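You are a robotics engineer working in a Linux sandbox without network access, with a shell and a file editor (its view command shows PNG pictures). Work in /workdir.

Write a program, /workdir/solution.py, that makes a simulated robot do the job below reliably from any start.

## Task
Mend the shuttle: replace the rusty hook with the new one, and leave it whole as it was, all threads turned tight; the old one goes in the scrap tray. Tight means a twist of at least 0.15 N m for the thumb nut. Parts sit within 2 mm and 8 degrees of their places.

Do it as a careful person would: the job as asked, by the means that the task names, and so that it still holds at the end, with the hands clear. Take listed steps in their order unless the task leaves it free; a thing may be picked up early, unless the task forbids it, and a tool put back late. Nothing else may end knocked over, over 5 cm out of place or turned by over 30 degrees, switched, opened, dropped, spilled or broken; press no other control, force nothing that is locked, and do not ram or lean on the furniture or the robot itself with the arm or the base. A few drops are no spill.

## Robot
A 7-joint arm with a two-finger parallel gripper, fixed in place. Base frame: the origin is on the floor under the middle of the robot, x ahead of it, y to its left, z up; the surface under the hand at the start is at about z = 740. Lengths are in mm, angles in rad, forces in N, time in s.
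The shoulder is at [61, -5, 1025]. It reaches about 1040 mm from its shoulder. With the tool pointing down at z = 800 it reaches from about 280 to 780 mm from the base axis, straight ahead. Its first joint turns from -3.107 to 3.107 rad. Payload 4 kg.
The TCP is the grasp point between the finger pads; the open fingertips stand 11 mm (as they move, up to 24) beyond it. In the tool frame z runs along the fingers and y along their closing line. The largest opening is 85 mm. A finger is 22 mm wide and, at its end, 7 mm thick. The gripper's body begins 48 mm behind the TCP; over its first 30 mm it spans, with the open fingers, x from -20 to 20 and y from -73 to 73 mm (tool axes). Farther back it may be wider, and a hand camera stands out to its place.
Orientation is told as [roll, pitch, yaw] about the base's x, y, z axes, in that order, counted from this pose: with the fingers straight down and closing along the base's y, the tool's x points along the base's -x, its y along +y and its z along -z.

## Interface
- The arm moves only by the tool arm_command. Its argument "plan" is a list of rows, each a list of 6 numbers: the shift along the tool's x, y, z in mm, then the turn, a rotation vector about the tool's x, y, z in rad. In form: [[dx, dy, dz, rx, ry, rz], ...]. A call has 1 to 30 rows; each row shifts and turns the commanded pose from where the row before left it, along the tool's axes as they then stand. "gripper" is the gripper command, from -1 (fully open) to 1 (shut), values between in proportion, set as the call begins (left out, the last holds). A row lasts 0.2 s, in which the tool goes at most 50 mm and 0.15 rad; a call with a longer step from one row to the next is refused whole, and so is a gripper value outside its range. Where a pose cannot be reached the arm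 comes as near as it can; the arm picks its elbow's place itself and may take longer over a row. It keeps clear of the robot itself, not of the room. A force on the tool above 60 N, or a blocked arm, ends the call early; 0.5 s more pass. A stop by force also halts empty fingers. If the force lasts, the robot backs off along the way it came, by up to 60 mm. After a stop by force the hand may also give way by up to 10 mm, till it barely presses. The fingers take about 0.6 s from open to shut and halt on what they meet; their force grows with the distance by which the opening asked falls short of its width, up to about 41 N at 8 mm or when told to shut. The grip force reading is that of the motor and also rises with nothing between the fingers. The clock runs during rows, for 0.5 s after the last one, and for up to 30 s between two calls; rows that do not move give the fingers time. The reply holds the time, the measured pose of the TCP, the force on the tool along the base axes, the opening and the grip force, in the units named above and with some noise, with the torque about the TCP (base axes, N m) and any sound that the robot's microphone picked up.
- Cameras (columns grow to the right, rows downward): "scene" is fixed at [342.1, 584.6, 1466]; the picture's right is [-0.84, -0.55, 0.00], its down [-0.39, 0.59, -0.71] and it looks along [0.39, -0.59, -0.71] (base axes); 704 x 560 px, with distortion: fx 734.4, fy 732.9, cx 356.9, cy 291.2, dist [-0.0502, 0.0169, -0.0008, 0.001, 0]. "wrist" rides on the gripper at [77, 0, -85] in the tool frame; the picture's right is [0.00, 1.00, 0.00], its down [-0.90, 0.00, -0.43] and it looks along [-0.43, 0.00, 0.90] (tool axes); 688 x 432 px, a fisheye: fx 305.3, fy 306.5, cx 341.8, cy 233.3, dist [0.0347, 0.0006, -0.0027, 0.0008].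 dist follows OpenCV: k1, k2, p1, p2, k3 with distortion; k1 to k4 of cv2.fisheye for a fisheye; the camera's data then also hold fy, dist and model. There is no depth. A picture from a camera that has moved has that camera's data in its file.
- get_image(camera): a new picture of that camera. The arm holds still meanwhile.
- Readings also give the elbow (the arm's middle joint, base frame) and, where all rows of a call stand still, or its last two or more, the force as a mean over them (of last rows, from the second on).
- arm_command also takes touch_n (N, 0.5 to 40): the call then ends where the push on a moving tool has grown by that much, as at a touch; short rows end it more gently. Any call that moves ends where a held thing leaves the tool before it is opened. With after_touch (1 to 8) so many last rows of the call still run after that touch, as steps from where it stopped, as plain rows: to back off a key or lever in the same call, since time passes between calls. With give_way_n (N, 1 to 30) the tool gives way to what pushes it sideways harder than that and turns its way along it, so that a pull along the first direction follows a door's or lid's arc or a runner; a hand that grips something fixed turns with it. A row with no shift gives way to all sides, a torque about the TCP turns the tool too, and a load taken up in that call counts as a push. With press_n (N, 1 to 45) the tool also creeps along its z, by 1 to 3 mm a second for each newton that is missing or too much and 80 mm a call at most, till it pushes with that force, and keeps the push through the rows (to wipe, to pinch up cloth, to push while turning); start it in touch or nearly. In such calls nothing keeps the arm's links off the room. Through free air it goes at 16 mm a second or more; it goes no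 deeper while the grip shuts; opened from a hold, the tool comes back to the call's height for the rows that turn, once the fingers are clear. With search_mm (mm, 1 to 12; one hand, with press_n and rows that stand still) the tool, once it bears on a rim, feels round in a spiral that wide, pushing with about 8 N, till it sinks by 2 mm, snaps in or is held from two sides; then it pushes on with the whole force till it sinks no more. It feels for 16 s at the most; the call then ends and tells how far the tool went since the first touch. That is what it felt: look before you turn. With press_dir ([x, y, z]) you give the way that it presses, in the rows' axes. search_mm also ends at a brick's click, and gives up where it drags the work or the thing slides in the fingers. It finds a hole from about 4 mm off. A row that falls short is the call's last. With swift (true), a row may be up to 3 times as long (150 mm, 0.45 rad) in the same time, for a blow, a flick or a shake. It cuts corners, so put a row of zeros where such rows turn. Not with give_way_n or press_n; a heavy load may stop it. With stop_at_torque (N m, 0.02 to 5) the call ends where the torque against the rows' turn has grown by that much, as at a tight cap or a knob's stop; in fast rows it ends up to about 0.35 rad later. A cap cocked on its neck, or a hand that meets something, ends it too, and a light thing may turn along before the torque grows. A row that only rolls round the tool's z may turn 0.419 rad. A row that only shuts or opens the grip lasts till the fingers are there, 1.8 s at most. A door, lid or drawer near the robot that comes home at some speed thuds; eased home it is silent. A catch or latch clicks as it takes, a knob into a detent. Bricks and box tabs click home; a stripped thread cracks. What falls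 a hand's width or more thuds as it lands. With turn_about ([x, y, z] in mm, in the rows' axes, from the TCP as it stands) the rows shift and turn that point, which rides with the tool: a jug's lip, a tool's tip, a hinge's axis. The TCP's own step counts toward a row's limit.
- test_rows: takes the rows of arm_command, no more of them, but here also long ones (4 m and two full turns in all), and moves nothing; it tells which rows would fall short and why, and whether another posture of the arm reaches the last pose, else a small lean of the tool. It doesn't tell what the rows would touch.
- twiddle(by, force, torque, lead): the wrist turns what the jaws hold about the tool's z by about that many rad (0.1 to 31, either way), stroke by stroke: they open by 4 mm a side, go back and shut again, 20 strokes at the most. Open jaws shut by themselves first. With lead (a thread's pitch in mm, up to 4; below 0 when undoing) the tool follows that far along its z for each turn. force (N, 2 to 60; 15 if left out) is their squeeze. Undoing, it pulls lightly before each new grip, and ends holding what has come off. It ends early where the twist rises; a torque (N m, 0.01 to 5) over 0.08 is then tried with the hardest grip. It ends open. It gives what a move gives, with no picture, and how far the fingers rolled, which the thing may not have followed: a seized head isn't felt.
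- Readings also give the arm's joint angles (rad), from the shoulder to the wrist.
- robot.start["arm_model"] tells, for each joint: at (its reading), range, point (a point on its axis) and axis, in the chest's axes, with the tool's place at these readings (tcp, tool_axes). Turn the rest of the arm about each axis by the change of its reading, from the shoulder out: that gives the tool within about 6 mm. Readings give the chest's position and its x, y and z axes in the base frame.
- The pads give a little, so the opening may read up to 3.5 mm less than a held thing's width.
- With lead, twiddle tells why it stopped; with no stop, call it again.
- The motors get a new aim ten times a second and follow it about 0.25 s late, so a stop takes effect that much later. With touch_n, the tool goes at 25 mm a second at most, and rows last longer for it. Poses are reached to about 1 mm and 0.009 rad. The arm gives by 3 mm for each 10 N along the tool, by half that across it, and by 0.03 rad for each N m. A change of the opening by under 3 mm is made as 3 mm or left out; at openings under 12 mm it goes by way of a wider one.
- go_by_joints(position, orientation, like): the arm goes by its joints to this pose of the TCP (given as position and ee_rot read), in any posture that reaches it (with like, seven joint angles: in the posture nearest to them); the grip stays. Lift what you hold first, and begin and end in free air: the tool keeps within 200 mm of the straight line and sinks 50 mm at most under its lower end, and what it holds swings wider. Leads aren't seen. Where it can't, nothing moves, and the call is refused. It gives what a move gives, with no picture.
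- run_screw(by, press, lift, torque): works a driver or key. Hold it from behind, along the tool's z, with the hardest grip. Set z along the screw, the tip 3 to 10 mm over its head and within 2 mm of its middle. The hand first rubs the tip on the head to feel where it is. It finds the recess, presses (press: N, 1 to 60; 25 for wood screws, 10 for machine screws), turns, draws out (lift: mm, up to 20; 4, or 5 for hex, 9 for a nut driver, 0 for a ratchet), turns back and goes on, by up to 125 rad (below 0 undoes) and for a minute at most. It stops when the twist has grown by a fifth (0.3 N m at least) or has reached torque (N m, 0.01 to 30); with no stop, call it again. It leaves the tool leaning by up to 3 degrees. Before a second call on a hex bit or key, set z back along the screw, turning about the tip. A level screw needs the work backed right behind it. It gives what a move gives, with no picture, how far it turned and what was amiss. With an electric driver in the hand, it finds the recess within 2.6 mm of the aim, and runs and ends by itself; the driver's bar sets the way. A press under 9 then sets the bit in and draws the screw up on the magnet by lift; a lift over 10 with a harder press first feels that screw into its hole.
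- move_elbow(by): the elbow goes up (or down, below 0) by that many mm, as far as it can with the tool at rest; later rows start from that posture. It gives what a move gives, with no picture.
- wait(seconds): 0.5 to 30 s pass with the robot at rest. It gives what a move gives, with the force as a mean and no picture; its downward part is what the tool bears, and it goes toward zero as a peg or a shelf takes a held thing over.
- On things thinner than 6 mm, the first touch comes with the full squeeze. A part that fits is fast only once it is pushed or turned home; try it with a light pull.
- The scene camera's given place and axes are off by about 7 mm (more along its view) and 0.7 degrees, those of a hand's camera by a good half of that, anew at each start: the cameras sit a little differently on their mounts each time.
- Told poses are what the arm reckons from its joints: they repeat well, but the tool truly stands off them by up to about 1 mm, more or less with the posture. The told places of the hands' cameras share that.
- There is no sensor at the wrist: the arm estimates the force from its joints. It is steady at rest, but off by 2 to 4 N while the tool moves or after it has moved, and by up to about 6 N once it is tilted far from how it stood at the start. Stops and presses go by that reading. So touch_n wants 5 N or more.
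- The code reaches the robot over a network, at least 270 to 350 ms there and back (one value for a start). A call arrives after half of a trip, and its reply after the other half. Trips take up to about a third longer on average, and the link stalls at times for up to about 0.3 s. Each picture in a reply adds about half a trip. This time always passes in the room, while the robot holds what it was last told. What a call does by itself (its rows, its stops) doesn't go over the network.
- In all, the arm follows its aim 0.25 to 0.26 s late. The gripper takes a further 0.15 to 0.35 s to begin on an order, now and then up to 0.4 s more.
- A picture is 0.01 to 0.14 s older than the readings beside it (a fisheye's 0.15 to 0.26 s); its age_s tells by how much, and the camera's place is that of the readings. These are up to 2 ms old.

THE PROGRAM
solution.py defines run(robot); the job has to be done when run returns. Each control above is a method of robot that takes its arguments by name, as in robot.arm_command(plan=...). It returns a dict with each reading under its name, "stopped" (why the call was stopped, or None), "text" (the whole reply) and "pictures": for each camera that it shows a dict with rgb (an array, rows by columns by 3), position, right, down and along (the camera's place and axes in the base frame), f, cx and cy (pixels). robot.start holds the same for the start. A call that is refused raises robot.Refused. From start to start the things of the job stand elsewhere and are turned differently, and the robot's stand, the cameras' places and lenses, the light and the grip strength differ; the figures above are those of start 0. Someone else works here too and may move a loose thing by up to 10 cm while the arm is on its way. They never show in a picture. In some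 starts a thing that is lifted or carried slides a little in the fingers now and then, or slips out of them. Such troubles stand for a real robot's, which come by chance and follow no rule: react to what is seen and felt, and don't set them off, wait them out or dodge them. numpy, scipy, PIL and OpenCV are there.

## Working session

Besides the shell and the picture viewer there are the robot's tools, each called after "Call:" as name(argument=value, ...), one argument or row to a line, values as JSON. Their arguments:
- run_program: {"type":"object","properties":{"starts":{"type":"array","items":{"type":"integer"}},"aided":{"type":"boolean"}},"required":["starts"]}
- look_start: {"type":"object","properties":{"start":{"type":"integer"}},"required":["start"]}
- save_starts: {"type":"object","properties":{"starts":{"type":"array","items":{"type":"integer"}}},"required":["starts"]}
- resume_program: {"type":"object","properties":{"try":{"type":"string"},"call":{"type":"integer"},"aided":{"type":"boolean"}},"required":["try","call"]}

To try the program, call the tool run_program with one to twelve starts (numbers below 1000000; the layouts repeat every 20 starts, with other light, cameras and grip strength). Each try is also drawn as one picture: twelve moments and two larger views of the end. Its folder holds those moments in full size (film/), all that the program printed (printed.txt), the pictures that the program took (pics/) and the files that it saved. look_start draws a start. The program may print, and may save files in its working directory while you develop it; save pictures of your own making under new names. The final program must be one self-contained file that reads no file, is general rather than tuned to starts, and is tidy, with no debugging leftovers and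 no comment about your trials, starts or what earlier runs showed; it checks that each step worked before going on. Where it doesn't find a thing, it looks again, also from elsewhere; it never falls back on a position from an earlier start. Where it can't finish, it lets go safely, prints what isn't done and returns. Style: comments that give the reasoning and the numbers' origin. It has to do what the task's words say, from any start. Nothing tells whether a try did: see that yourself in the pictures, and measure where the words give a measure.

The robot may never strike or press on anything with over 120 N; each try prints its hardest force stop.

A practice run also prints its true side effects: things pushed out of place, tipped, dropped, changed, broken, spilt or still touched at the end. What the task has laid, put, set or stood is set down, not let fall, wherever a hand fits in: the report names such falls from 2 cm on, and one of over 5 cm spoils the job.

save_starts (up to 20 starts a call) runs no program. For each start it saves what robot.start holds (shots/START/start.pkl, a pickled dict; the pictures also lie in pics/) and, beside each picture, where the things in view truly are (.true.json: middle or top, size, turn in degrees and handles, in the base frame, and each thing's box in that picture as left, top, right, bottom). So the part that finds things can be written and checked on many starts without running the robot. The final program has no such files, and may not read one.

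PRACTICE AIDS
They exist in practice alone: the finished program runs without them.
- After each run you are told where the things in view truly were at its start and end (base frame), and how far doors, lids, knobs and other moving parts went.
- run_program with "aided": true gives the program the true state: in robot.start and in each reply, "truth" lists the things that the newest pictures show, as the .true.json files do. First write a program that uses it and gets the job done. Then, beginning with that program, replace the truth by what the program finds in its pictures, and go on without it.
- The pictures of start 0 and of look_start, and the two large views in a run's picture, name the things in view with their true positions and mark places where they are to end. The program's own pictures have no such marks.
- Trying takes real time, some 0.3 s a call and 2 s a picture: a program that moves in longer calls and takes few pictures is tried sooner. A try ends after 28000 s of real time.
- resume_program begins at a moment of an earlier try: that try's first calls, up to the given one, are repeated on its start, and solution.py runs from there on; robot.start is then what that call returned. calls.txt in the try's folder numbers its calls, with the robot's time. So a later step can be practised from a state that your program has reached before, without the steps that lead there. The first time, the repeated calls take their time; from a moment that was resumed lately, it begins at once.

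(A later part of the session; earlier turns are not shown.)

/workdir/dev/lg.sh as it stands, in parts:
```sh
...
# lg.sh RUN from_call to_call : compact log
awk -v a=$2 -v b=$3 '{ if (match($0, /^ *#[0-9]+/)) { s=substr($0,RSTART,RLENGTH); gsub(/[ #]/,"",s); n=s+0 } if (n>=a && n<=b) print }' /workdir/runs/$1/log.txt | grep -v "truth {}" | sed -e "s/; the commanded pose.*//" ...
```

```bash
cd /workdir && n=$(grep -n "> put_on(new hook" runs/027_start78/log.txt | head -1 | cut -d: -f1); sed -n "$n,\$p" runs/027_start78/log.txt | grep -v "truth {}" | sed -e "s/; the commanded pose.*//" -e "s/the force on the tool changed by as much as was asked/touch/" -e 's/^ *//' -e 's/ F \[.* q7 [-0-9.]*//' | cut -c1-170 | head -60; grep -n "'new hook'" runs/027_start78/log.txt | sed -e "s/.*\('new hook': ([^)]*)\).*/\1/" ; grep -B3 -A3 "out of reach, appr" runs/027_start79/log.txt | cut -c1-330
```

```text
> put_on(new hook)
#333  {'plan': 9} t813 (572.30 4.30 840.60 -0.1°) 
#334 view w=16.8 hand (572.30 4.30 840.60 0.0°)
< locate_race() = None race (607.20 4.52 752.82 -0.1°)
> pick(new hook)
#335  {'plan': 1, 'gripper': 0.6} t815 (572.30 4.60 840.60 0.0°) 
#336  {'plan': 7} t817 (564.10 -145.00 840.70 0.0°) 
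#337 view w=16.8 hand (564.10 -145.00 840.70 0.0°)
< passes(new hook, view337, (599.20 -145.50 760.23 -0.2°), need=0.40) = True m=0.90 w=-0.10
> grasp(new hook, view337)
#338  {'plan': 4} t819 (599.20 -145.30 840.10 0.0°) 
#339  {'plan': 6, 'touch_n': 6.0} t821 (599.60 -145.00 814.30 0.0°) 
< feel((599.20 -145.50 815.23 -0.2°), step=5) = -0.93 
#340 view w=16.8 hand (599.60 -145.00 814.30 0.0°)
#341  {'plan': 8, 'touch_n': 6.0} t824 (599.40 -145.50 792.30 0.0°) 
< feel((599.33 -145.37 793.10 -0.0°), step=3) = -0.80 
#342  {'plan': 1, 'gripper': 1.0} t825 (599.30 -145.40 792.10 0.0°) 
#343 view w=5.2 hand (599.30 -145.40 792.10 0.0°)
< see_hold(view343, sure=True) = (0.27 0.13 -31.00 -0.4°) was (0.09 0.00 -31.00 -0.1°) m=0.76
< grasp(new hook, view337) = True 
< pick(new hook) = None pose (599.33 -145.37 761.10 -0.0°) in race (-7.70 -149.90 8.28 0.0°)
> insert(new hook, rests=0)
#344  {'plan': 6, 'touch_n': 6.0} t828 (599.40 -145.30 814.20 0.0°) 
< feel((599.33 -145.37 814.82 -0.0°), step=4) = -0.62 
#345  {'plan': 14} t832 (606.70 4.60 819.70 0.0°) 
#346 view w=5.2 hand (606.70 4.60 819.70 0.0°)
truth {'new hook': ([611.0, 5.0, 797.0], -90.0, 0)}
< see_hold(view346) = (0.33 0.18 -31.00 -0.5°) was (0.27 0.13 -31.00 -0.4°) m=0.79
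< race_stands(view346) = True d=(-0.29 0.59 0.00 0.2°) m=0.66
#347  {'plan': 3} t834 (606.50 4.50 817.70 0.5°) 
#348  {'plan': 8, 'touch_n': 6.0} t836 (607.00 4.90 810.50 0.5°) stopped in row 8: touch
< feel((606.94 4.34 806.82 0.4°)) = 3.68 
#349  {'plan': 1} t837 (606.70 4.50 817.70 0.5°) 
#350  {'plan': 3} t839 (606.70 4.80 817.20 1.5°) 
#351  {'plan': 7, 'touch_n': 6.0} t841 (606.90 4.20 810.30 1.5°) stopped in row 7: touch
< feel((606.64 4.61 806.82 1.5°)) = 3.48 
#352  {'plan': 1, 'gripper': 0.6} t843 (606.80 4.20 810.20 1.5°) 
#353  {'plan': 5} t845 (606.40 3.90 833.20 1.5°) 
< insert(new hook, rests=0) = True 
#354  {'plan': 4} t846 (572.00 4.90 841.10 0.0°) 
#355 view w=16.8 hand (572.00 4.90 841.10 0.0°)
truth {'new hook': ([611.0, 5.0, 788.0], -89.0, 0)}
< passes(new hook, view355, (606.81 3.99 778.82 1.4°), need=0.35) = True m=0.96 w=-0.10
< check_seat(new hook) = None pose (606.81 3.99 778.82 1.4°) in race (-0.39 -0.53 26.00 1.4°)
< put_on(new hook) = None 
SAVED state 7 call 355
< persist(put_on, new hook) = None 
> persist(put_on, bobbin)
> put_on(bobbin)
#356  {'plan': 3} t848 (572.50 4.00 840.70 0.0°) 
#357 view w=16.8 hand (572.50 4.00 840.70 0.0°)
< locate_race() = None race (607.60 3.88 752.82 -0.2°)
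> pick(bobbin)
#358  {'plan': 1, 'gripper': 0.24} t850 (572.50 4.00 840.80 0.0°) 
#359  {'plan': 9} t853 (513.70 -199.90 840.70 -0.5°) 
#360 view w=32.9 hand (513.70 -199.90 840.70 -0.4° t0.9)
< passes(bobbin, view360, (548.91 -201.11 752.82 -0.1°), need=0.40) = True m=0.89 w=-0.10
> grasp(bobbin, view360)
#361  {'plan': 4} t855 (548.80 -200.60 840.20 -0.5°) 
#362  {'plan': 9, 'touch_n': 6.0} t858 (548.80 -200.90 798.30 -0.5°) 
'new hook': ([604.0, -145.0, 770.0], -90.0, 0)
'new hook': ([611.0, 5.0, 797.0], -90.0, 0)
'new hook': ([611.0, 5.0, 788.0], -89.0, 0)
'new hook': ([611.0, 5.0, 788.0], -88.0, 0)
'new hook': ([612.0, 5.0, 788.0], -88.0, 0)
'new hook': ([611.0, 4.0, 788.0], -88.0, 0)
'new hook': ([611.0, 4.0, 788.0], -85.0, 0)
      #180  {'plan': 17, 'touch_n': 6.0} t435 (562.30 -68.90 853.80 -129.9° t32.2) F [-3.2, 0.2, 0.6] Mz -0.12 w 24.0 g 24.7 q7 -0.79 
     < feel((562.18 -68.73 852.82 -130.2° t32.0), step=4) = 0.98 
      #181  {'plan': 15} t439 (450.40 -57.30 853.10 130.0°) F [0.0, -0.4, 0.3] Mz 0.06 w 24.0 g 25.2 q7 -2.80 
      #182  {'plan': 13} t441 (448.60 -57.30 852.00 130.7° t55.8) F [-1.8, 1.4, -0.5] Mz -0.09 w 24.0 g 25.0 q7 -3.05 out of reach, approached as far as the arm can: row 8 (row 8: joint 6, 7 at its end (1 is at the shoulder); short by 2.0 mm and 0.07 rad)
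     ! lay_aside() Trouble('the arm did not get there (out of reach)')
    ! stand_up(thumb nut, []) Trouble('the arm did not get there (out of reach)')
   ! pick(thumb nut) Trouble('the arm did not get there (out of reach)')
--
      #184  {'plan': 8} t446 (448.90 -57.10 853.30 -58.4° t56.1) F [-2.1, 0.8, 0.3] Mz -0.14 w 24.0 g 24.5 q7 -0.87 
      #185  {'plan': 24} t452 (450.50 -56.50 852.90 130.4°) F [0.3, -0.3, 1.4] Mz 0.12 w 24.0 g 24.7 q7 -3.06 
      #186  {'plan': 8} t455 (451.40 -57.40 853.60 -54.5°) F [0.3, -1.5, 0.7] Mz 0.11 w 24.0 g 24.6 q7 -1.47 
      #187  {'plan': 27} t460 (449.90 -56.10 852.90 144.7° t59.5) F [-1.6, 0.4, -0.7] Mz -0.18 w 24.0 g 24.9 q7 -3.06 out of reach, approached as far as the arm can: row 22 (row 22: joint 6, 7 at its end (1 is at the shoulder); short by 1.0 mm and 0.14 rad)
  ! lay_aside() Trouble('the arm did not get there (out of reach)')
 > lay_aside()
      #188  {'plan': 1, 'touch_n': 6.0} t462 (449.90 -56.30 853.00 144.8° t59.4) F [-1.3, 0.6, -0.7] Mz -0.13 w 24.0 g 25.2 q7 -3.06 
```

```bash
cd /workdir && ls runs/027_start75/pics | wc -l; ls runs/027_start75/pics | sed -n '1,4p;$p'; grep -c "view w=" runs/027_start75/log.txt; grep -E "sightings|look_round" runs/027_start75/log.txt | grep -E "\((5[2-4][0-9]\.[0-9]+) -?[0-9]{1,2}\.|< look_round" | sed -e 's/^ *//' -e 's/ = .*//' | cut -c1-150 | head -40; grep -o "'bobbin holder': ([^)]*)" runs/027_start75/log.txt; echo; grep -E "sightings|look_round" runs/027_start77/log.txt | grep -E "\((6[89][0-9]|70[0-9])\.[0-9]+ 1[6-8][0-9]\.|< look_round" | sed -e 's/^ *//' -e 's/ = .*//' | cut -c1-150 | head -30; cat dev/cases.py dev/t11.py
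```

```text
442
000_scene.json
000_scene.png
000_wrist.json
000_wrist.png
530_wrist.png
219
sightings view40 HOLDER_UNDERSIDE [('0.17', '(659.29 -16.16 781.23 -136.9° t128.1)'), ('0.14', '(549.31 35.18 763.90 -84.2° t122.8)')]
< look_round(bobbin holder, (633.07 6.83 752.32 -0.4°))
< look_round(bobbin holder, (676.94 -59.88 778.79 -141.1°))
sightings view122 HOLDER [('0.31', '(535.30 29.99 746.12 -143.6° t84.0)'), ('0.22', '(650.51 -40.59 785.89 106.4° t58.9)')]
< look_round(bobbin holder, (657.92 -44.16 752.32 -0.0°))
< look_round(bobbin holder, (767.92 -44.20 752.32 -0.0°))
< look_round(bobbin holder, (657.86 -214.16 752.32 -0.0°))
< look_round(bobbin holder, (767.86 -214.20 752.32 -0.0°))
sightings view182 HOLDER [('0.26', '(543.08 17.09 728.11 -122.6° t30.4)'), ('0.23', '(540.90 12.26 732.60 -111.1° t45.1)')]
sightings view182 HOLDER_UNDERSIDE [('0.38', '(539.30 22.09 742.35 -142.2° t138.4)'), ('0.24', '(556.00 34.34 761.54 -145.7° t134.3)')]
sightings view186 HOLDER [('0.22', '(539.18 12.58 723.81 -114.1° t43.6)'), ('0.15', '(631.01 140.50 763.89 62.6° t40.1)')]
sightings view186 HOLDER_UNDERSIDE [('0.26', '(688.12 133.77 773.37 170.9° t92.3)'), ('0.23', '(536.41 19.17 743.08 -149.4° t125.5)')]
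< look_round(bobbin holder, (657.99 125.84 752.32 -0.0°))
sightings view197 HOLDER [('0.25', '(545.84 19.96 745.15 -121.1° t46.1)'), ('0.22', '(547.40 18.41 759.74 -133.9° t68.7)')]
sightings view197 HOLDER_UNDERSIDE [('0.30', '(535.53 21.91 756.68 -142.7° t137.0)'), ('0.28', '(532.70 13.65 767.33 -151.3° t133.9)')]
sightings view199 HOLDER [('0.12', '(524.51 16.44 754.40 -169.8° t49.1)'), ('0.12', '(543.22 26.87 750.02 -75.5° t70.6)')]
sightings view199 HOLDER_UNDERSIDE [('0.34', '(536.08 22.40 756.94 -140.0° t139.9)'), ('0.14', '(532.61 22.36 759.17 4.7° t108.2)')]
sightings view201 HOLDER [('0.17', '(540.69 17.14 743.07 -110.0° t38.7)'), ('0.15', '(515.32 21.41 742.28 80.0° t76.6)')]
sightings view201 HOLDER_UNDERSIDE [('0.28', '(540.15 27.48 744.08 -130.6° t147.6)'), ('0.19', '(541.48 27.86 744.22 -138.3° t155.6)')]
sightings view203 HOLDER_UNDERSIDE [('0.30', '(536.53 22.23 758.56 -125.3° t167.1)'), ('0.27', '(545.87 12.87 755.03 -128.5° t104.4)')]
sightings view205 HOLDER [('0.24', '(526.60 2.48 766.61 -126.5° t110.7)'), ('0.21', '(528.60 2.84 769.76 -134.9° t105.1)')]
sightings view205 HOLDER_UNDERSIDE [('0.22', '(529.05 0.29 764.10 151.1° t108.8)'), ('0.20', '(529.28 0.46 764.02 149.8° t106.3)')]
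sightings view207 HOLDER [('0.28', '(542.21 16.70 747.27 125.1° t104.6)'), ('0.17', '(529.38 25.59 754.94 -116.7° t53.7)')]
sightings view207 HOLDER_UNDERSIDE [('0.31', '(525.74 15.47 750.48 -19.9° t77.1)'), ('0.26', '(545.27 22.33 750.64 -148.9° t159.7)')]
sightings view209 HOLDER [('0.27', '(546.08 19.88 747.66 -118.8° t51.9)'), ('0.23', '(543.44 -3.88 745.73 38.7° t97.5)')]
sightings view209 HOLDER_UNDERSIDE [('0.33', '(538.29 21.74 754.53 -137.9° t126.2)'), ('0.32', '(519.57 11.65 776.08 -69.4° t87.0)')]
< look_round(bobbin holder, (487.92 -44.09 752.32 -0.0°))
< look_round(bobbin holder, (676.94 -59.88 778.79 -141.1°))
sightings view280 HOLDER [('0.32', '(535.08 28.81 746.85 -139.4° t82.5)'), ('0.20', '(654.57 -44.07 780.11 91.1° t18.2)')]
< look_round(bobbin holder, (657.92 -44.16 752.32 -0.0°))
< look_round(bobbin holder, (767.92 -44.20 752.32 -0.0°))
< look_round(bobbin holder, (657.86 -214.16 752.32 -0.0°))
< look_round(bobbin holder, (767.86 -214.20 752.32 -0.0°))
sightings view340 HOLDER [('0.22', '(629.12 221.03 762.41 -18.9° t39.3)'), ('0.20', '(541.95 12.69 734.10 -116.5° t48.0)')]
sightings view344 HOLDER [('0.22', '(539.59 12.03 724.74 -114.5° t46.5)'), ('0.16', '(623.55 118.21 765.58 164.1° t88.4)')]
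< look_round(bobbin holder, (657.99 125.84 752.32 -0.0°))
sightings view355 HOLDER [('0.19', '(547.93 19.54 759.13 -137.4° t69.5)'), ('0.19', '(547.94 19.41 759.42 -137.4° t70.0)')]
sightings view355 HOLDER_UNDERSIDE [('0.31', '(535.71 22.06 756.94 -143.0° t137.5)'), ('0.31', '(535.68 22.10 757.00 -142.7° t137.6)')]
sightings view357 HOLDER [('0.13', '(533.76 21.13 745.21 -168.5° t27.6)'), ('0.11', '(535.77 20.66 743.15 2.1° t14.5)')]
sightings view357 HOLDER_UNDERSIDE [('0.30', '(535.90 22.43 756.89 -142.5° t138.2)'), ('0.12', '(531.89 31.91 760.08 -21.5° t143.2)')]
'bobbin holder': ([665.0, -45.0, 793.0], -90.0, 0)
'bobbin holder': ([534.0, 16.0, 750.0], -139.0, 90)

< look_round(bobbin holder, (581.44 109.73 752.72 -0.2°))
> look_round(bobbin holder, (698.10 175.17 752.72 0.0°))
sightings view72 HOLDER [('0.20', '(712.46 174.64 756.80 -108.4° t56.3)'), ('0.15', '(697.47 165.42 760.06 36.4° t52.0)')]
sightings view74 HOLDER [('0.29', '(604.58 96.89 795.02 -2.0° t109.9)'), ('0.17', '(686.75 165.33 756.42 48.5° t27.0)')]
sightings view76 HOLDER [('0.15', '(697.06 164.80 761.18 39.0° t57.1)'), ('0.14', '(658.66 118.00 743.03 173.3° t20.8)')]
sightings view76 HOLDER_UNDERSIDE [('0.22', '(694.72 175.51 769.70 54.2° t150.0)'), ('0.18', '(650.70 115.94 750.92 -94.2° t156.3)')]
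sightings view78 HOLDER [('0.27', '(642.83 243.20 762.69 -128.3° t100.1)'), ('0.24', '(694.21 173.97 742.97 33.9° t5.8)')]
sightings view78 HOLDER_UNDERSIDE [('0.36', '(702.38 167.62 764.59 41.8° t102.8)'), ('0.26', '(643.38 236.49 774.84 -177.7° t177.1)')]
sightings view80 HOLDER_UNDERSIDE [('0.30', '(607.66 104.99 804.05 -137.0° t179.4)'), ('0.18', '(693.80 173.18 761.30 45.1° t149.0)')]
sightings view82 HOLDER [('0.21', '(700.15 183.82 757.14 119.5° t76.2)'), ('0.20', '(698.62 182.75 759.73 119.3° t76.4)')]
sightings view82 HOLDER_UNDERSIDE [('0.22', '(695.29 173.57 769.65 45.0° t158.3)'), ('0.22', '(605.36 106.64 788.17 -104.6° t137.7)')]
sightings view84 HOLDER_UNDERSIDE [('0.28', '(693.65 174.95 769.83 54.1° t144.0)'), ('0.24', '(693.67 173.61 760.94 28.4° t163.6)')]
< look_round(bobbin holder, (698.10 175.17 752.72 0.0°))
sightings view98 HOLDER [('0.27', '(555.29 1.84 735.25 -9.9° t106.5)'), ('0.19', '(696.73 166.22 758.14 37.1° t43.3)')]
sightings view100 HOLDER [('0.22', '(689.32 189.19 745.62 46.0° t74.9)'), ('0.13', '(580.52 118.77 789.40 -112.5° t93.4)')]
sightings view104 HOLDER_UNDERSIDE [('0.29', '(693.78 174.30 767.38 43.7° t169.9)'), ('0.21', '(624.95 58.12 777.31 41.9° t94.2)')]
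< look_round(bobbin holder, (615.82 105.74 772.85 -37.9°))
< look_round(bobbin holder, (608.11 55.16 752.72 0.0°))
< look_round(bobbin holder, (718.11 55.17 752.72 0.0°))
< look_round(bobbin holder, (622.96 9.10 776.19 50.0°))
< look_round(bobbin holder, (608.11 55.16 752.72 0.0°))
< look_round(bobbin holder, (718.11 55.17 752.72 0.0°))
< look_round(bobbin holder, (625.26 12.92 776.90 63.1°))
< look_round(bobbin holder, (608.11 55.16 752.72 0.0°))
< look_round(bobbin holder, (718.11 55.17 752.72 0.0°))
< look_round(bobbin holder, (608.11 -114.84 752.72 0.0°))
< look_round(bobbin holder, (718.11 -114.83 752.72 0.0°))
< look_round(bobbin holder, (438.11 55.16 752.72 0.0°))
sightings view442 HOLDER [('0.24', '(636.31 219.35 772.87 173.0° t86.6)'), ('0.24', '(707.21 172.86 762.19 -154.4° t87.4)')]
sightings view442 HOLDER_UNDERSIDE [('0.29', '(695.26 175.63 768.85 52.9° t136.9)'), ('0.27', '(637.76 232.75 773.20 166.7° t93.3)')]
exec(open('/workdir/dev/tv.py').read())
import ast
def cases():
    out=[]
    for R in sorted(glob.glob('/workdir/runs/018_*')):
        r=Run(R); cur=None
        for l in r.log:
            m=re.match(r'EXP view (.*) (\d+) (\(.*\)|None)',l)
            if l.startswith('EXP drop'): cur=None
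            if m and m[3]!='None':
                if cur is None: cur=dict(run=r,name=m[1],calls=[],truth=ast.literal_eval(m[3])); out.append(cur)
                cur['calls'].append(int(m[2]))
    return out
CASES=cases()
exec(open('/workdir/dev/cases.py').read())
cv2.setNumThreads(1)
CEN={'thumb nut':(0,0,7),'bobbin':(0,0,6),'bobbin holder':(7,0,8),'race cover':(0,0,7.5),'new hook':(4,0,9),'rusty hook':(4,0,9)}
for i in eval(sys.argv[1]):
    c=CASES[i]; r=c['run']; vs=[r.view(n) for n in c['calls']]; vs=[vs[k] for k in (0,1,2,3,5,4)]
    j=job_of(r); part=next(p for p in j.parts if p.name==c['name'])
    for p in j.parts: p.pose=None
    j.arm.grip=lambda w:None; it=cycle(vs); j.look=lambda *a: next(it); SIDES=[(0,0,0)]*6
    t=np.array(c['truth'][0]); t0=time.time()
    near=frame(*(t[:2]+np.random.default_rng(i).uniform(-35,35,2)))
    log=[]; _s=globals().setdefault('_s',sightings)
    def sightings(*a):
        o=list(_s(*a)); log.extend(o); return o
    ok=j.look_round(part,near)
    def d(m,p): return '%.2f e%.1f t%.0f'%(m,norm(carried(p,np.array(CEN[c['name']]))-t),np.degrees(tilt_of(p)))
    log.sort(key=lambda x:-x[0]); out=[]; seen=[]
    for m,p in log:
        if any(norm(place_of(p-q))<2.5 and norm(p[:3,2]-q[:3,2])<.2 for q in seen): continue
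        seen.append(p); out.append(d(m,p)+('*' if p is part.pose else ''))
    plan=''
    if ok:
        w=sorted(j.righting_grips(part),key=lambda w:w[0])
        if w:
            cost,hand,hold=w[0]; true=inv(hand)@part.pose
            plan='hand yaw %.0f tilt %.0f slope %.0f rel %.0f left %.0f'%tuple(np.degrees([yaw_of(hand),tilt_of(hand),np.arcsin(hand[2,1]),tilt_of(hold),tilt_of(inv(hold)@true)]))
        else: plan='NO WAY'
    print(i,c['name'][:10],c['truth'][2],ok,'|',' | '.join(out[:2]),'%.0fs'%(time.time()-t0),plan,flush=True)
```

```bash
cd /workdir && n=$(grep -n "'new hook': (\[611.0, 4.0, 788.0\], -85" runs/027_start78/log.txt | head -1 | cut -d: -f1); sed -n "$((n-42)),$((n+3))p" runs/027_start78/log.txt | grep -v "truth {}" | sed -e "s/; the commanded pose.*//" -e "s/the force on the tool changed by as much as was asked/touch/" -e 's/^ *//' -e 's/ Mz .* q7 [-0-9.]*//' | cut -c1-170
```

```text
< grasp(bobbin holder, view512) = True 
< pick(bobbin holder) = None pose (603.13 124.21 752.82 0.0°) in race (-4.93 120.32 0.00 0.2°)
> insert(bobbin holder, rests=0)
#519  {'plan': 8, 'touch_n': 6.0} t1264 (603.90 124.80 814.50 0.1°) F [1.5, 0.4, 1.1] 
< feel((603.13 124.21 814.80 0.0°), step=4) = -0.30 
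#520  {'plan': 12} t1268 (608.30 2.90 832.10 0.6°) F [-0.3, 0.3, 2.0] 
#521 view w=24.5 hand (608.30 2.90 832.10 0.6°)
truth {'bobbin holder': ([616.0, 4.0, 809.0], -89.0, 0)}
< see_hold(view521) = (-0.47 0.14 -30.98 -0.9°) was (-0.51 0.14 -30.98 -0.8°) m=0.67
< race_stands(view521) = True d=(-0.86 0.76 0.00 0.0°) m=0.57
#522  {'plan': 3} t1270 (608.30 2.90 830.10 0.6°) F [0.2, 1.5, 2.2] 
#523  {'plan': 12, 'touch_n': 6.0} t1272 (608.70 3.40 826.40 0.6°) F [0.2, 1.1, 2.1] stopped in row 7: touch
< feel((607.74 3.19 812.80 0.7°)) = 13.60 
#524  {'plan': 1} t1273 (607.80 3.10 831.10 0.6°) F [0.2, -0.2, 0.8] 
#525  {'plan': 3} t1274 (607.20 3.20 831.40 1.6°) F [0.1, 0.4, 0.8] 
#526  {'plan': 13, 'touch_n': 6.0} t1276 (607.30 3.30 827.50 1.6°) F [0.9, 1.7, 1.2] stopped in row 6: touch
< feel((607.45 3.47 812.80 1.7°)) = 14.70 
#527  {'plan': 1} t1277 (606.90 2.60 831.10 1.6°) F [0.8, 0.0, 0.1] 
#528  {'plan': 3} t1279 (607.60 2.90 831.00 0.6°) F [1.3, -0.7, 3.0] 
#529  {'plan': 13, 'touch_n': 6.0} t1283 (607.70 2.90 816.70 0.6°) F [-0.9, 0.5, 2.0] stopped in row 13: touch
< feel((607.79 2.62 812.80 0.4°)) = 3.90 
#530  {'plan': 1} t1284 (607.40 2.00 830.30 0.5°) F [1.4, -0.8, 1.5] 
#531  {'plan': 3} t1285 (607.60 3.50 830.50 -0.4°) F [-0.7, -0.2, 1.6] 
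#532  {'plan': 12, 'touch_n': 6.0} t1288 (607.80 3.30 816.80 -0.4°) F [1.1, 0.5, 2.3] stopped in row 11: touch
< feel((608.16 3.73 812.80 -0.3°)) = 4.00 
#533  {'plan': 1} t1289 (608.30 3.40 831.00 -0.4°) F [0.6, -0.3, 0.6] 
#534  {'plan': 3} t1291 (607.00 3.20 830.30 1.1°) F [0.9, 0.1, 2.0] 
#535  {'plan': 12, 'touch_n': 6.0} t1294 (607.30 3.20 816.80 1.5°) F [1.5, 0.2, 2.3] stopped in row 12: touch
< feel((606.95 3.05 812.80 1.2°)) = 4.00 
#536  {'plan': 1} t1295 (607.00 3.30 830.70 1.5°) F [0.1, 0.5, 1.0] 
#537  {'plan': 3} t1296 (608.10 2.90 829.80 1.5°) F [1.6, 0.0, 1.5] 
#538  {'plan': 12, 'touch_n': 6.0} t1299 (608.30 2.90 826.60 1.5°) F [1.3, 1.0, 1.8] stopped in row 6: touch
< feel((608.49 2.72 812.80 1.5°)) = 13.80 
#539  {'plan': 1} t1300 (608.50 3.40 830.90 1.5°) F [-0.4, 0.0, 0.4] 
#540  {'plan': 3} t1301 (607.60 3.90 830.90 0.1°) F [0.6, -0.7, 1.3] 
#541  {'plan': 13, 'touch_n': 6.0} t1305 (607.50 3.60 816.70 0.1°) F [-0.4, -0.3, 2.7] stopped in row 13: touch
< feel((607.48 4.13 812.80 -0.0°)) = 3.90 
#542  {'plan': 1, 'gripper': 0.14} t1306 (607.60 3.60 816.70 0.1°) F [-0.3, -0.3, 2.3] 
#543  {'plan': 5} t1308 (607.40 3.30 838.90 0.1°) F [1.1, 0.3, 1.7] 
< insert(bobbin holder, rests=0) = True 
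#544  {'plan': 3} t1309 (572.10 5.10 840.20 -0.4°) F [0.7, -0.8, 1.1] 
#545 view w=36.4 hand (572.10 5.10 840.20 -0.4°)
truth {'new hook': ([611.0, 4.0, 788.0], -85.0, 0), 'bobbin holder': ([614.0, 4.0, 793.0], -90.0, 0)}
< passes(bobbin holder, view545, (606.35 3.59 784.82 0.0°), need=0.35) = True m=0.73 w=-0.01
< check_seat(bobbin holder) = None pose (606.35 3.59 784.82 0.0°) in race (-1.25 -0.29 32.00 0.3°)
< put_on(bobbin holder) = None 
```

```bash
cd /workdir; ls; ls dev dev/src; wc -l dev/src/*.py dev/final_v26.py; cmp solution.py dev/final_v26.py && echo same
```

```text
dev
pics
runs
shots
solution.py
start0
dev:
ba.py
ba1.py
base.py
cal011.pk
cases.py
final_v26.py
fix1.npy
harness.py
lg.sh
make.py
mont.py
src
src_v20
src_v22
src_v24
src_v26
stats.py
t1.py
t10.py
t11.py
t2.py
t3.py
t4.py
t5.py
t6.py
t7.py
t8.py
t9.py
tv.py
vis0.py
x1.py
x2.py
x3.py
x4.py

dev/src:
a_geom.py
b_shapes.py
c_vision.py
d_arm.py
e_job.py
    85 dev/src/a_geom.py
    93 dev/src/b_shapes.py
   241 dev/src/c_vision.py
   113 dev/src/d_arm.py
   737 dev/src/e_job.py
  1269 dev/final_v26.py
  2538 total
same
```

```bash
cd /workdir; cat dev/src/a_geom.py dev/src/b_shapes.py
```

```text
"""Mend the shuttle: strip the race, scrap the rusty hook, fit the new one and rebuild.

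Everything is found with the hand camera, by fitting the parts' edges to its pictures.
Lengths are in mm, angles in rad, forces in N. Poses are 4 x 4 matrices in the base frame.
"""
from contextlib import suppress
from dataclasses import dataclass, replace
from itertools import cycle, product

import cv2
import numpy as np
from numpy.linalg import inv, norm
from scipy.spatial.transform import Rotation


class Trouble(Exception):
    """An attempt at a step has failed."""


# ---------------------------------------------------------------- poses

def frame(x=0.0, y=0.0, z=0.0, yaw=0.0, pitch=0.0, roll=0.0):
    pose = np.eye(4)
    pose[:3, :3] = Rotation.from_euler("xyz", [roll, pitch, yaw]).as_matrix()
    pose[:3, 3] = x, y, z
    return pose


def raised(pose, by):
    return frame(z=by) @ pose


def place_of(pose):
    return pose[:3, 3]


def yaw_of(pose):
    return np.arctan2(pose[1, 0], pose[0, 0])


def tilt_of(pose):
    return np.arccos(np.clip(pose[2, 2], -1, 1))


def level(pose):
    return frame(*place_of(pose), yaw_of(pose))


def apart(a, b):
    """Distance of two poses as seen from above."""
    return norm(a[:2, 3] - b[:2, 3])


def wrap(angle):
    return (angle + np.pi) % (2 * np.pi) - np.pi


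def carried(pose, points):
    return points @ pose[:3, :3].T + pose[:3, 3]


def between(a, b, share):
    """The pose that lies this share of the way from a to b."""
    pose = np.eye(4)
    turn = Rotation.from_matrix(a[:3, :3].T @ b[:3, :3]).as_rotvec()
    pose[:3, :3] = a[:3, :3] @ Rotation.from_rotvec(share * turn).as_matrix()
    pose[:3, 3] = a[:3, 3] + share * (b[:3, 3] - a[:3, 3])
    return pose


# The hand frame used here sits at the TCP, with z up the fingers and x toward the hand camera.
# Unturned, it has the camera on the far side, where the wrist is in the middle of its range.
TO_TOOL = np.array([1.0, -1.0, -1.0])


def hand_pose(reading):
    roll, pitch, yaw = reading["ee_rot"]
    return frame(*reading["position"], yaw, pitch, roll) @ frame(yaw=np.pi)


def tip_length(opening):
    """How far the tips stand beyond the TCP: they swing on 57 mm links, 11 open, 24 shut."""
    return 24.4 - (57.0 - np.sqrt(57.0 ** 2 - (opening / 2 - 5) ** 2))


# ---------------------------------------------------------------- the things' shapes
# Sizes were measured in rectified close-ups. Each thing's frame stands on its foot, on the axis
# of its bore or pin, with x toward the side where the cover has its lugs. An edge is a row of
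# points, each with the edge's direction.

def arc(x, y, z, radius, start=0, end=360, gap=1.5):
    count = max(10, int(np.radians(end - start) * radius / gap))
    a = np.radians(start + (np.arange(count) + 0.5) / count * (end - start))
    return np.c_[x + radius * np.cos(a), y + radius * np.sin(a), 0 * a + z,
                 -np.sin(a), np.cos(a), 0 * a]


def line(start, end, z, gap=1.5):
    start, end = np.array([*start, z], float), np.array([*end, z], float)
    count = max(2, int(norm(end - start) / gap))
    share = (np.arange(count)[:, None] + 0.5) / count
    return np.c_[start + share * (end - start), np.tile((end - start) / norm(end - start), (count, 1))]


def mirrored(*edges):
    """The edges and their images across the x axis."""
    return np.vstack([*edges, np.vstack(edges) * [1, -1, 1, 1, -1, 1]])


def rectangle(x, y, z, corner, gap=1.5):
    return mirrored(line((x, 0), (x, y - corner), z, gap), line((-x, 0), (-x, y - corner), z, gap),
                    line((corner - x, y), (x - corner, y), z, gap))


def patch(x, y):
    """Points all over a level rectangle of these half sizes."""
    return np.array(list(product(np.linspace(-x, x, 7), np.linspace(-y, y, 11), [0])))


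def lifted(edges, y, z):
    return edges + [0, y, z, 0, 0, 0]


@dataclass
class Shape:
    features: list      # groups of edges; each group has to show for the thing to count as seen
    face: float         # height of the main face
    box: tuple          # half sizes of the ground that it takes up
    yaws: range         # degrees: the turns worth trying in a search
    side: int = 1       # -1 for an underside

    @property
    def round(self):
        return len(self.yaws) == 1

    @property
    def edges(self):
        return np.vstack(self.features)

    def turns(self, toward=None):
        """The attitudes to try: level ones, or all in which the face looks toward a direction."""
        leans = [np.eye(4)] if toward is None else [
            frame(yaw=way, pitch=tilt) for tilt in np.radians(range(0, 181, 15))
            for way in np.linspace(0, 2 * np.pi, int(24 * np.sin(tilt)) + 1, endpoint=False)]
        return [lean @ frame(yaw=yaw) for lean in leans for yaw in np.radians(self.yaws)
                if toward is None or self.side * lean[:3, 2] @ toward > 0.55]


NUT = Shape([arc(0, 0, 14, 11.5), arc(0, 0, 14, 3.2, gap=1)], 14, (12, 12), range(1))
BOBBIN = Shape([arc(0, 0, 12, 10.35), arc(0, 0, 12, 3.2, gap=1)], 12, (10, 10), range(1))
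HOLDER_ARM = Shape([mirrored(line((13.5, 2.1), (25, 2.1), 13.6))], 13.6, (25, 2), range(0, 360, 10))
HOLDER = Shape([np.vstack([arc(0, 0, 13.6, 12.35, 20, 340), HOLDER_ARM.edges]),
                rectangle(3.2, 9.2, 15.6, 0.5)], 13.6, (22, 13), range(0, 360, 10))
HOOK = Shape([np.vstack([arc(0, 0, 6.2, 21.55, -90, 95), arc(0, 0, 6.2, 13.4, 100, 265),
                         line((0, -14), (0, -21), 6.2)]),
              np.vstack([arc(17.15 * np.cos(a), 17.15 * np.sin(a), 6.2, 1.35)
                         for a in np.radians([-45, 0, 45])])], 6.2, (22, 22), range(0, 360, 10))
COVER = Shape([mirrored(arc(0, 50, 5, 11.1, 21, 159), line((25.5, 13), (9.8, 54), 5, 3),
                        line((-26.6, 10.4), (-9.8, 54), 5, 3), arc(0, 0, 5, 28.5, 159, 180)),
               np.vstack([arc(0, 0, 5, 17.9, 30, 330, 3), mirrored(arc(0, 50, 5, 3))])],
              5, (29, 61), range(0, 360, 5))
NUT_UNDERSIDE = Shape([arc(0, 0, 4.5, 11.4), arc(0, 0, 0.5, 5.8, gap=1), arc(0, 0, 0, 2.8, gap=1)],
                      4.5, NUT.box, NUT.yaws, -1)
HOLDER_UNDERSIDE = Shape([arc(0, 0, 0, 11.8), lifted(HOLDER_ARM.edges, 0, -1.5)],
                         0, HOLDER.box, HOLDER.yaws, -1)
HOOK_UNDERSIDE = Shape([np.vstack([arc(0, 0, 0, 21.55, -90, 110), arc(0, 0, 0, 13.4, 100, 265)]),
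                        np.vstack([line((0, -14), (0, -21), 0, 1), line((-1, 17.2), (-7, 19.3), 0, 1)])],
                       0, HOOK.box, HOOK.yaws, -1)
TRAY = Shape([rectangle(45, 55, 22, 8, 3), rectangle(42, 52, 22, 6, 3)], 22, (45, 55), range(-90, 90, 5))
RACE = Shape([rectangle(49.7, 73.8, 15, 7, 3)], 15, (50, 75), range(-90, 90, 3))

# Seats in the race's frame: the recess floor is 26 up, the body's top 32, the studs 50 out.
HOOK_SEAT, TOP_SEAT = frame(z=26), frame(z=32)
NUT_SEATS = frame(0, 50, 37), frame(0, -50, 37)
WHOLE_RACE = Shape([RACE.edges, lifted(NUT.edges, 50, 37), lifted(NUT.edges, -50, 37),
                    arc(0, 0, 45.6, 12.35)], 15, RACE.box, RACE.yaws)
```

```bash
cd /workdir; cat dev/src/c_vision.py
```

```text
# ---------------------------------------------------------------- seeing

class Camera:
    """The hand camera's told mounting, and what has been learnt about its error."""

    def __init__(self, reading):
        self.mount = inv(hand_pose(reading)) @ self.told(reading["pictures"]["wrist"])
        self.error = np.zeros(7)    # shift and turn in the hand frame, share of the focal length

    @staticmethod
    def told(picture):
        pose = np.eye(4)
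        pose[:3] = np.array([picture[key] for key in ("right", "down", "along", "position")]).T
        return pose

    def true_mount(self):
        mount = frame(0, 0, 0, *self.error[3:6]) @ self.mount
        mount[:3, 3] = place_of(self.mount) + self.error[:3]
        return mount


class View:
    """One picture of the hand camera."""

    def __init__(self, camera, picture, position, opening):
        self.camera, self.picture = camera, picture
        # The picture's own place is up to 1 mm off the arm's readings, which the moves go by.
        self.hand = camera.told(picture) @ inv(camera.mount)
        self.hand[:3, 3] = position
        rgb = picture["rgb"].astype(np.float32)
        # The root evens out the grain, so that one threshold serves on black and on white.
        self.image = cv2.GaussianBlur(16 * np.sqrt(rgb + 8), (0, 0), 0.7)
        self.clear = self.unhidden(opening)

    def eye(self):
        return self.hand @ self.camera.true_mount()

    def project(self, points):
        eye, lens = self.eye(), self.picture
        ray = (points - eye[:3, 3]) @ eye[:3, :3]
        aside = np.hypot(ray[..., 0], ray[..., 1]) + 1e-9
        angle = np.arctan2(aside, ray[..., 2])
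        bent = angle * np.polyval([*lens["dist"][::-1], 1], angle ** 2)
        scale = bent * (1 + self.camera.error[6]) / aside
        return np.stack([lens["cx"] + lens["f"] * scale * ray[..., 0],
                         lens["cy"] + lens["fy"] * scale * ray[..., 1]], -1)

    def unhidden(self, opening):
        """1 where the picture shows the room: inside the lens's circle and off the fingers."""
        lens = self.picture
        clear = np.zeros(self.image.shape[:2], np.uint8)
        cv2.circle(clear, (int(lens["cx"]), int(lens["cy"])), int(1.08 * lens["f"]), 1, -1)
        clear[:4] = clear[-4:] = clear[:, :4] = clear[:, -4:] = 0
        gap, tip = opening / 2, -tip_length(opening)
        pad = [(0, 2), (7.5, 2), (12.5, 13), (12.5, 45), (0, 45)]
        links = [(0, 38), (30, 43), (58, 90), (-0.6 * gap, 90)]
        for side in (1, -1):
            for outline in (pad, links):
                corners = [(x, side * (gap + y), tip + z) for x in (12, -12) for y, z in outline]
                pixels = self.project(carried(self.hand, np.array(corners)))
                cv2.fillConvexPoly(clear, cv2.convexHull(np.int32(np.round(pixels))), 0)
        return clear.astype(np.float32)

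    @staticmethod
    def sample(image, pixels):
        return cv2.remap(image, pixels.astype(np.float32), None, cv2.INTER_CUBIC)

    def shows(self, points):
        return self.sample(self.clear, self.project(points)[None])[0] > 0.9

    def colour(self, points):
        """The median colour at these points."""
        return np.median(self.sample(self.picture["rgb"], self.project(points)[None])[0], axis=0)

    def trace(self, edges, pose, reach):
        """Look across each edge point for the picture's edge, up to reach pixels away.

        Gives where it is, the direction looked in, how clear it is (0 to 1) and how far off.
        Metal can be lighter or darker than its ground, so only the change of colour counts.
        """
        points = carried(pose, edges[:, :3])
        pixels = self.project(points)
        along = self.project(carried(pose, edges[:, :3] + 0.2 * edges[:, 3:])) - pixels
        across = along[:, ::-1] * [1, -1] / norm(along, axis=1, keepdims=True)
        steps = np.arange(-reach - 1, reach + 1.01, 0.25)
        profile = self.sample(self.image, pixels[:, None] + steps[:, None] * across[:, None])
        slope = norm(profile[:, 4:] - profile[:, :-4], axis=2)
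        before, here, after, steps = slope[:, :-2], slope[:, 1:-1], slope[:, 2:], steps[3:-3]
        merit = here * (here >= before) * (here > after) * np.exp(-0.85 * (steps / reach) ** 2)
        best = np.arange(len(edges)), merit.argmax(axis=1)
        bend = before[best] - 2 * here[best] + after[best] - 1e-9
        off = steps[best[1]] + 0.25 * np.clip(0.5 * (before[best] - after[best]) / bend, -0.5, 0.5)
        found = pixels + off[:, None] * across
        ends = self.sample(self.image, found[:, None] + [[-0.5], [0.5]] * across[:, None, ::-1] * [1, -1])
        aslant = norm(ends[:, 1] - ends[:, 0], axis=1) / (here[best] + 1e-9)
        # Grain alone gives slopes of up to 4, and an edge that runs another way is another's.
        weight = np.clip((here[best] - 4) / 6, 0, 1) * np.clip(2 - 3 * aslant, 0, 1)
        return found, across, weight * (merit[best] > 0) * self.shows(points), off

    def match(self, shape, pose):
        """The share of a shape that lies on the picture's edges; low if one feature is missing."""
        _, _, weight, off = self.trace(shape.edges, pose, 2.5)
        hits, shown = weight * np.exp(-0.5 * off ** 2), self.shows(carried(pose, shape.edges[:, :3]))
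        cuts = np.cumsum([len(edges) for edges in shape.features])[:-1]
        shares = [hit.sum() / seen.sum() for hit, seen in zip(np.split(hits, cuts), np.split(shown, cuts))
                  if seen.mean() > 0.3]
        return min(hits.sum() / max(shown.sum(), 0.45 * len(shown)), 1.6 * min(shares, default=0))

    def slopes(self, middle, half, cell):
        """Colour slopes along x and y, and what is unhidden, on a level grid round a point."""
        line_of_cells = np.arange(-half, half + 1) * cell
        x, y = np.meshgrid(line_of_cells, line_of_cells, indexing="ij")
        pixels = self.project(np.stack([x, y, 0 * x], -1) + middle)
        flat = self.sample(self.image, pixels)
        clear = cv2.erode(self.sample(self.clear, pixels), np.ones((3, 3))) > 0.9
        return cv2.Sobel(flat, -1, 0, 1) / 8, cv2.Sobel(flat, -1, 1, 0) / 8, clear

    def toward(self, point):
        """The direction from a point to the camera."""
        sight = place_of(self.eye()) - point
        return sight / norm(sight)

    def faces(self, shape, pose):
        """Whether a shape would be in the picture, and not too nearly edge on."""
        return (shape.side * pose[:3, 2] @ self.toward(place_of(pose)) > 0.3
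                and self.shows(carried(pose, shape.edges[:, :3])).mean() > 0.7)

    def guesses(self, shape, middle, within, turns, count):
        """The likeliest poses of a shape whose face is level with middle, by its edges' directions."""
        points, ways = shape.edges[:, :3] - [0, 0, shape.face], shape.edges[:, 3:]
        sight = self.toward(middle)
        flatten = np.c_[np.eye(2), -sight[:2] / sight[2]]
        casts = [flatten @ turn[:3, :3] for turn in turns]
        size = max(abs(points @ cast.T).max() for cast in casts)
        cell = max(0.7, size / 45, (self.eye()[2, 3] - middle[2]) / 260)    # about a pixel
        rim, half = int(size / cell) + 1, int(within / cell)
        dx, dy, clear = self.slopes(middle, half + rim, cell)
        # Doubled angles make an edge's two senses alike; strong and faint edges count the same.
        field = np.dstack([(dy * dy - dx * dx).sum(2), -2 * (dx * dy).sum(2)])
        field *= (clear / ((dx * dx + dy * dy).sum(2) + 25))[..., None]
        best, best_turn = np.zeros((2, 2 * half + 1, 2 * half + 1), np.float32)
        for index, cast in enumerate(casts):
            cells = np.int32(np.round(points @ cast.T / cell)) + rim
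            doubled = 2 * np.arctan2(ways @ cast[1], ways @ cast[0])
            stamp = np.zeros((2 * rim + 1, 2 * rim + 1, 2), np.float32)
            stamp[cells[:, 0], cells[:, 1]] = np.c_[np.cos(doubled), np.sin(doubled)]
            score = cv2.matchTemplate(field, stamp, cv2.TM_CCORR) / len(points)
            best_turn[score > best] = index
            np.maximum(best, score, out=best)
        for _ in range(count):
            i, j = np.unravel_index(best.argmax(), best.shape)
            if best[i, j] < 0.2:
                return
            place = middle + [(i - half) * cell, (j - half) * cell, 0]
            yield frame(*place) @ turns[int(best_turn[i, j])] @ frame(z=-shape.face)
            cv2.circle(best, (int(j), int(i)), 8, 0, -1)


def solve(misfit, numbers, slack, scale):
    """Gauss-Newton steps that play down misfits beyond scale and keep each number near its slack."""
    steps = np.diag(slack)[np.flatnonzero(slack)]
    for _ in range(3):
        errors = misfit(numbers)
        slopes = np.array([misfit(numbers + 1e-3 * step) - errors for step in steps]) / 1e-3
        weighted = slopes / (1 + (errors / scale) ** 2)
        strayed = steps @ numbers / (steps ** 2).sum(1)
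        shares = np.linalg.solve(weighted @ slopes.T + np.eye(len(steps)), weighted @ errors + strayed)
        numbers = numbers - shares @ steps
    return numbers


def settle(views, edges, pose_from, slack, reaches, numbers=None):
    """Find the numbers for which the edges, at pose_from(numbers), lie on those in the views."""
    def misfit(numbers):
        points = carried(pose_from(numbers), edges[:, :3])
        return np.concatenate([weight * ((view.project(points) - found) * across).sum(1)
                               for view, (found, across, weight, _) in zip(views, traces)])

    numbers = np.zeros(len(slack)) if numbers is None else numbers
    for reach in reaches:
        pose = pose_from(numbers)
        traces = [view.trace(edges, pose, reach) for view in views]
        numbers = solve(misfit, numbers, slack, max(0.4, reach / 4))
    return pose_from(numbers)


def fit(views, shape, pose, rise=0.0, tilt=0.0, reaches=(5, 3, 2, 1.5)):
    """Refine a pose. Its height and tilt are free by about rise and tilt."""
    slack = [5, 5, rise, 0 if shape.round else 0.2, tilt, tilt]
    return settle(views, shape.edges, lambda change: pose @ frame(*change), slack, reaches)


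def sightings(view, views, shape, middle):
    """Poses of any attitude that one view suggests for a shape, and how well all views agree."""
    for rough in view.guesses(shape, middle, 100, shape.turns(view.toward(middle)), 4):
        # How a tilted face looks depends on the line of sight, so its turn is sought anew.
        face = carried(rough, [0, 0, shape.face])
        sight = view.toward(face)
        for guess in view.guesses(shape, face, 4, shape.turns(sight), 1):
            guess = fit([view], shape, guess, rise=0.5, tilt=0.1)
            facing = [other for other in views if other.faces(shape, guess)]
            if len(facing) < 2:
                continue
            # One view leaves the distance open; the others settle it.
            pose = max((frame(*sight * depth) @ guess for depth in range(-36, 37, 2)),
                       key=lambda pose: sum(other.match(shape, pose) for other in facing
                                            if other is not view))
            pose = fit(facing, shape, pose, rise=3, tilt=0.2, reaches=(5, 4, 3, 2, 1.5))
            yield sum(other.match(shape, pose) for other in facing) / (len(facing) + 0.7), pose


def see_race(view, near, within, turn=90):
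    """The whole race's pose, either way round, in a view whose camera may be some 10 mm off."""
    turns = [frame(yaw=yaw_of(near) + yaw) for yaw in np.radians(range(-turn, turn, 3))]
    poses = [fit([view], WHOLE_RACE, guess, rise=10, reaches=(10, 7, 5, 3, 2))
             for rise in (-14, -7, 0, 7, 14)
             for guess in view.guesses(RACE, place_of(near) + [0, 0, RACE.face + rise], within, turns, 3)]
    best = max(poses, key=lambda pose: view.match(WHOLE_RACE, pose), default=None)
    return best if poses and view.match(WHOLE_RACE, best) > 0.25 else None


def calibrate(camera, views, poses):
    """Fit the camera's error and the race's pose to views from all round, each with its own pose.

    With the hand upright the camera's height cannot be told from the race's; it stays as it is.
    """
    def pose_from(numbers):
        camera.error = numbers[4:]
        return poses[0] @ frame(*numbers[:4])

    def misfit(numbers):
        points = carried(pose_from(numbers), marks)
        return np.concatenate([view.project(points) - seen for view, seen in zip(views, pixels)]).ravel()

    marks = WHOLE_RACE.edges[::8, :3]
    pixels = [view.project(carried(pose, marks)) for view, pose in zip(views, poses)]
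    slack = [20, 20, 20, 0.1, 10, 10, 0, 0.02, 0.02, 0.02, 0.01]
    rough = solve(misfit, np.zeros(len(slack)), slack, 20)
    return settle(views, WHOLE_RACE.edges, pose_from, slack, (8, 6, 4, 3, 2, 1.5, 1.5), rough)
```

```bash
cd /workdir; cat dev/src/d_arm.py
```

```text
# ---------------------------------------------------------------- the arm

STILL = [0.0] * 6
TOUCH = 6.0                                 # the force reading is off by up to 4 N in motion
SHOULDER, WRIST = np.array([60.0, 0.0, 1025.0]), np.array([0.0, 0.0, 318.0])
ARM_LENGTH = 727.0                          # shoulder to wrist is 735 with the elbow straight
FOLDED = 300.0                              # and 245 with the elbow at its other stop


def reaches(hand):
    return FOLDED < norm(carried(hand, WRIST) - SHOULDER) < ARM_LENGTH


class Arm:
    """Moves to absolute poses.

    Rows count from the commanded pose, which is not told. It is kept here as aim, and is drawn
    toward the measured pose after each free move, since a stop leaves it somewhat uncertain.
    """

    def __init__(self, robot):
        self.robot = robot
        self.camera = Camera(robot.start)
        self.reading = robot.start
        self.aim, self.free_moves = self.pose, 0

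    @property
    def pose(self):
        return hand_pose(self.reading)

    @property
    def opening(self):
        return self.reading["opening"]

    @property
    def wrist_angle(self):
        return self.reading["joint angles"][6]

    def control(self, name, **arguments):
        """Call a control that leads the hand by itself; gives why it stopped."""
        self.reading = getattr(self.robot, name)(**arguments)
        self.aim, self.free_moves = self.pose, 0
        return self.reading["stopped"]

    def unfold(self, place):
        """Go by the joints to the unturned pose, elbow up and wrist in mid range."""
        bearing = float(np.arctan2(place[1], place[0] - SHOULDER[0]))
        self.control("go_by_joints", position=[float(v) for v in place], orientation=[0, 0, np.pi],
                     like=[bearing, 0.6, 0, 1.3, 0, 1.25, -bearing])
        self.aim, self.free_moves = frame(*place), 3

    def follow(self, poses, rest=0, **options):
        """Make one row of each pose; gives why the arm stopped short, or None."""
        rows = []
        for start, end in zip([self.aim, *poses], poses):
            step = inv(start) @ end
            turn = Rotation.from_matrix(step[:3, :3]).as_rotvec()
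            rows.append([*map(float, place_of(step) * TO_TOOL), *map(float, turn * TO_TOOL)])
        rows += [STILL] * rest
        for first in range(0, len(rows), 30):
            self.reading = self.robot.arm_command(plan=rows[first:first + 30], **options)
            short = self.reading["stopped"] or ("out of reach" in self.reading["text"] and "out of reach")
            if short:
                self.aim, self.free_moves = self.pose, 0
                return short
        self.aim = poses[-1]
        return None

    def path(self, goals, step):
        """Poses along straight lines, within a row's limit of 0.15 rad."""
        poses = []
        for start, end in zip([self.aim, *goals], goals):
            turn = Rotation.from_matrix(start[:3, :3].T @ end[:3, :3]).magnitude()
            count = int(max(norm(place_of(end - start)) / step, turn / 0.14)) + 1
            poses += [between(start, end, (i + 1) / count) for i in range(count)]
        return poses

    def roll(self, angle, rise=0.0):
        """Turn about the fingers' own axis, which may be done by 0.419 rad a row."""
        shares = np.linspace(0, 1, int(abs(angle) / 0.4) + 2)[1:]
        short = self.follow([self.aim @ frame(z=share * rise, yaw=share * angle) for share in shares])
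        if short:
            raise Trouble(f"the wrist did not turn ({short})")

    def is_barred(self, goal):
        """Whether the short way round to a pose leads past the end of the wrist's last joint."""
        return abs(self.wrist_angle + wrap(yaw_of(goal) - yaw_of(self.aim))) > 3.0

    def move(self, *goals, step=35.0):
        """Go through free air."""
        if self.is_barred(goals[-1]):
            self.roll(-self.wrist_angle)
        short = self.follow(self.path(goals, step), rest=2)
        if short:
            raise Trouble(f"the arm did not get there ({short})")
        # The hand rests up to 1 mm off its aim; more than that means the aim is not what it seemed.
        self.free_moves = 1 if norm(place_of(self.aim - self.pose)) > 2 else self.free_moves + 1
        self.aim = between(self.aim, self.pose, 1 / min(self.free_moves, 6))

    def feel(self, goal, step=1.5):
        """Go on till the hand touches something; gives how far it stands above the goal then."""
        self.follow(self.path([goal], step), touch_n=TOUCH)
        return self.pose[2, 3] - goal[2, 3]

    def grip(self, opening):
        command = float(np.clip(1 - 2 * opening / 85, -1, 1))
        self.reading = self.robot.arm_command(plan=[STILL], gripper=command)

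    def view(self):
        picture = self.robot.get_image(camera="wrist")["pictures"]["wrist"]
        return View(self.camera, picture, self.reading["position"], self.opening)
```

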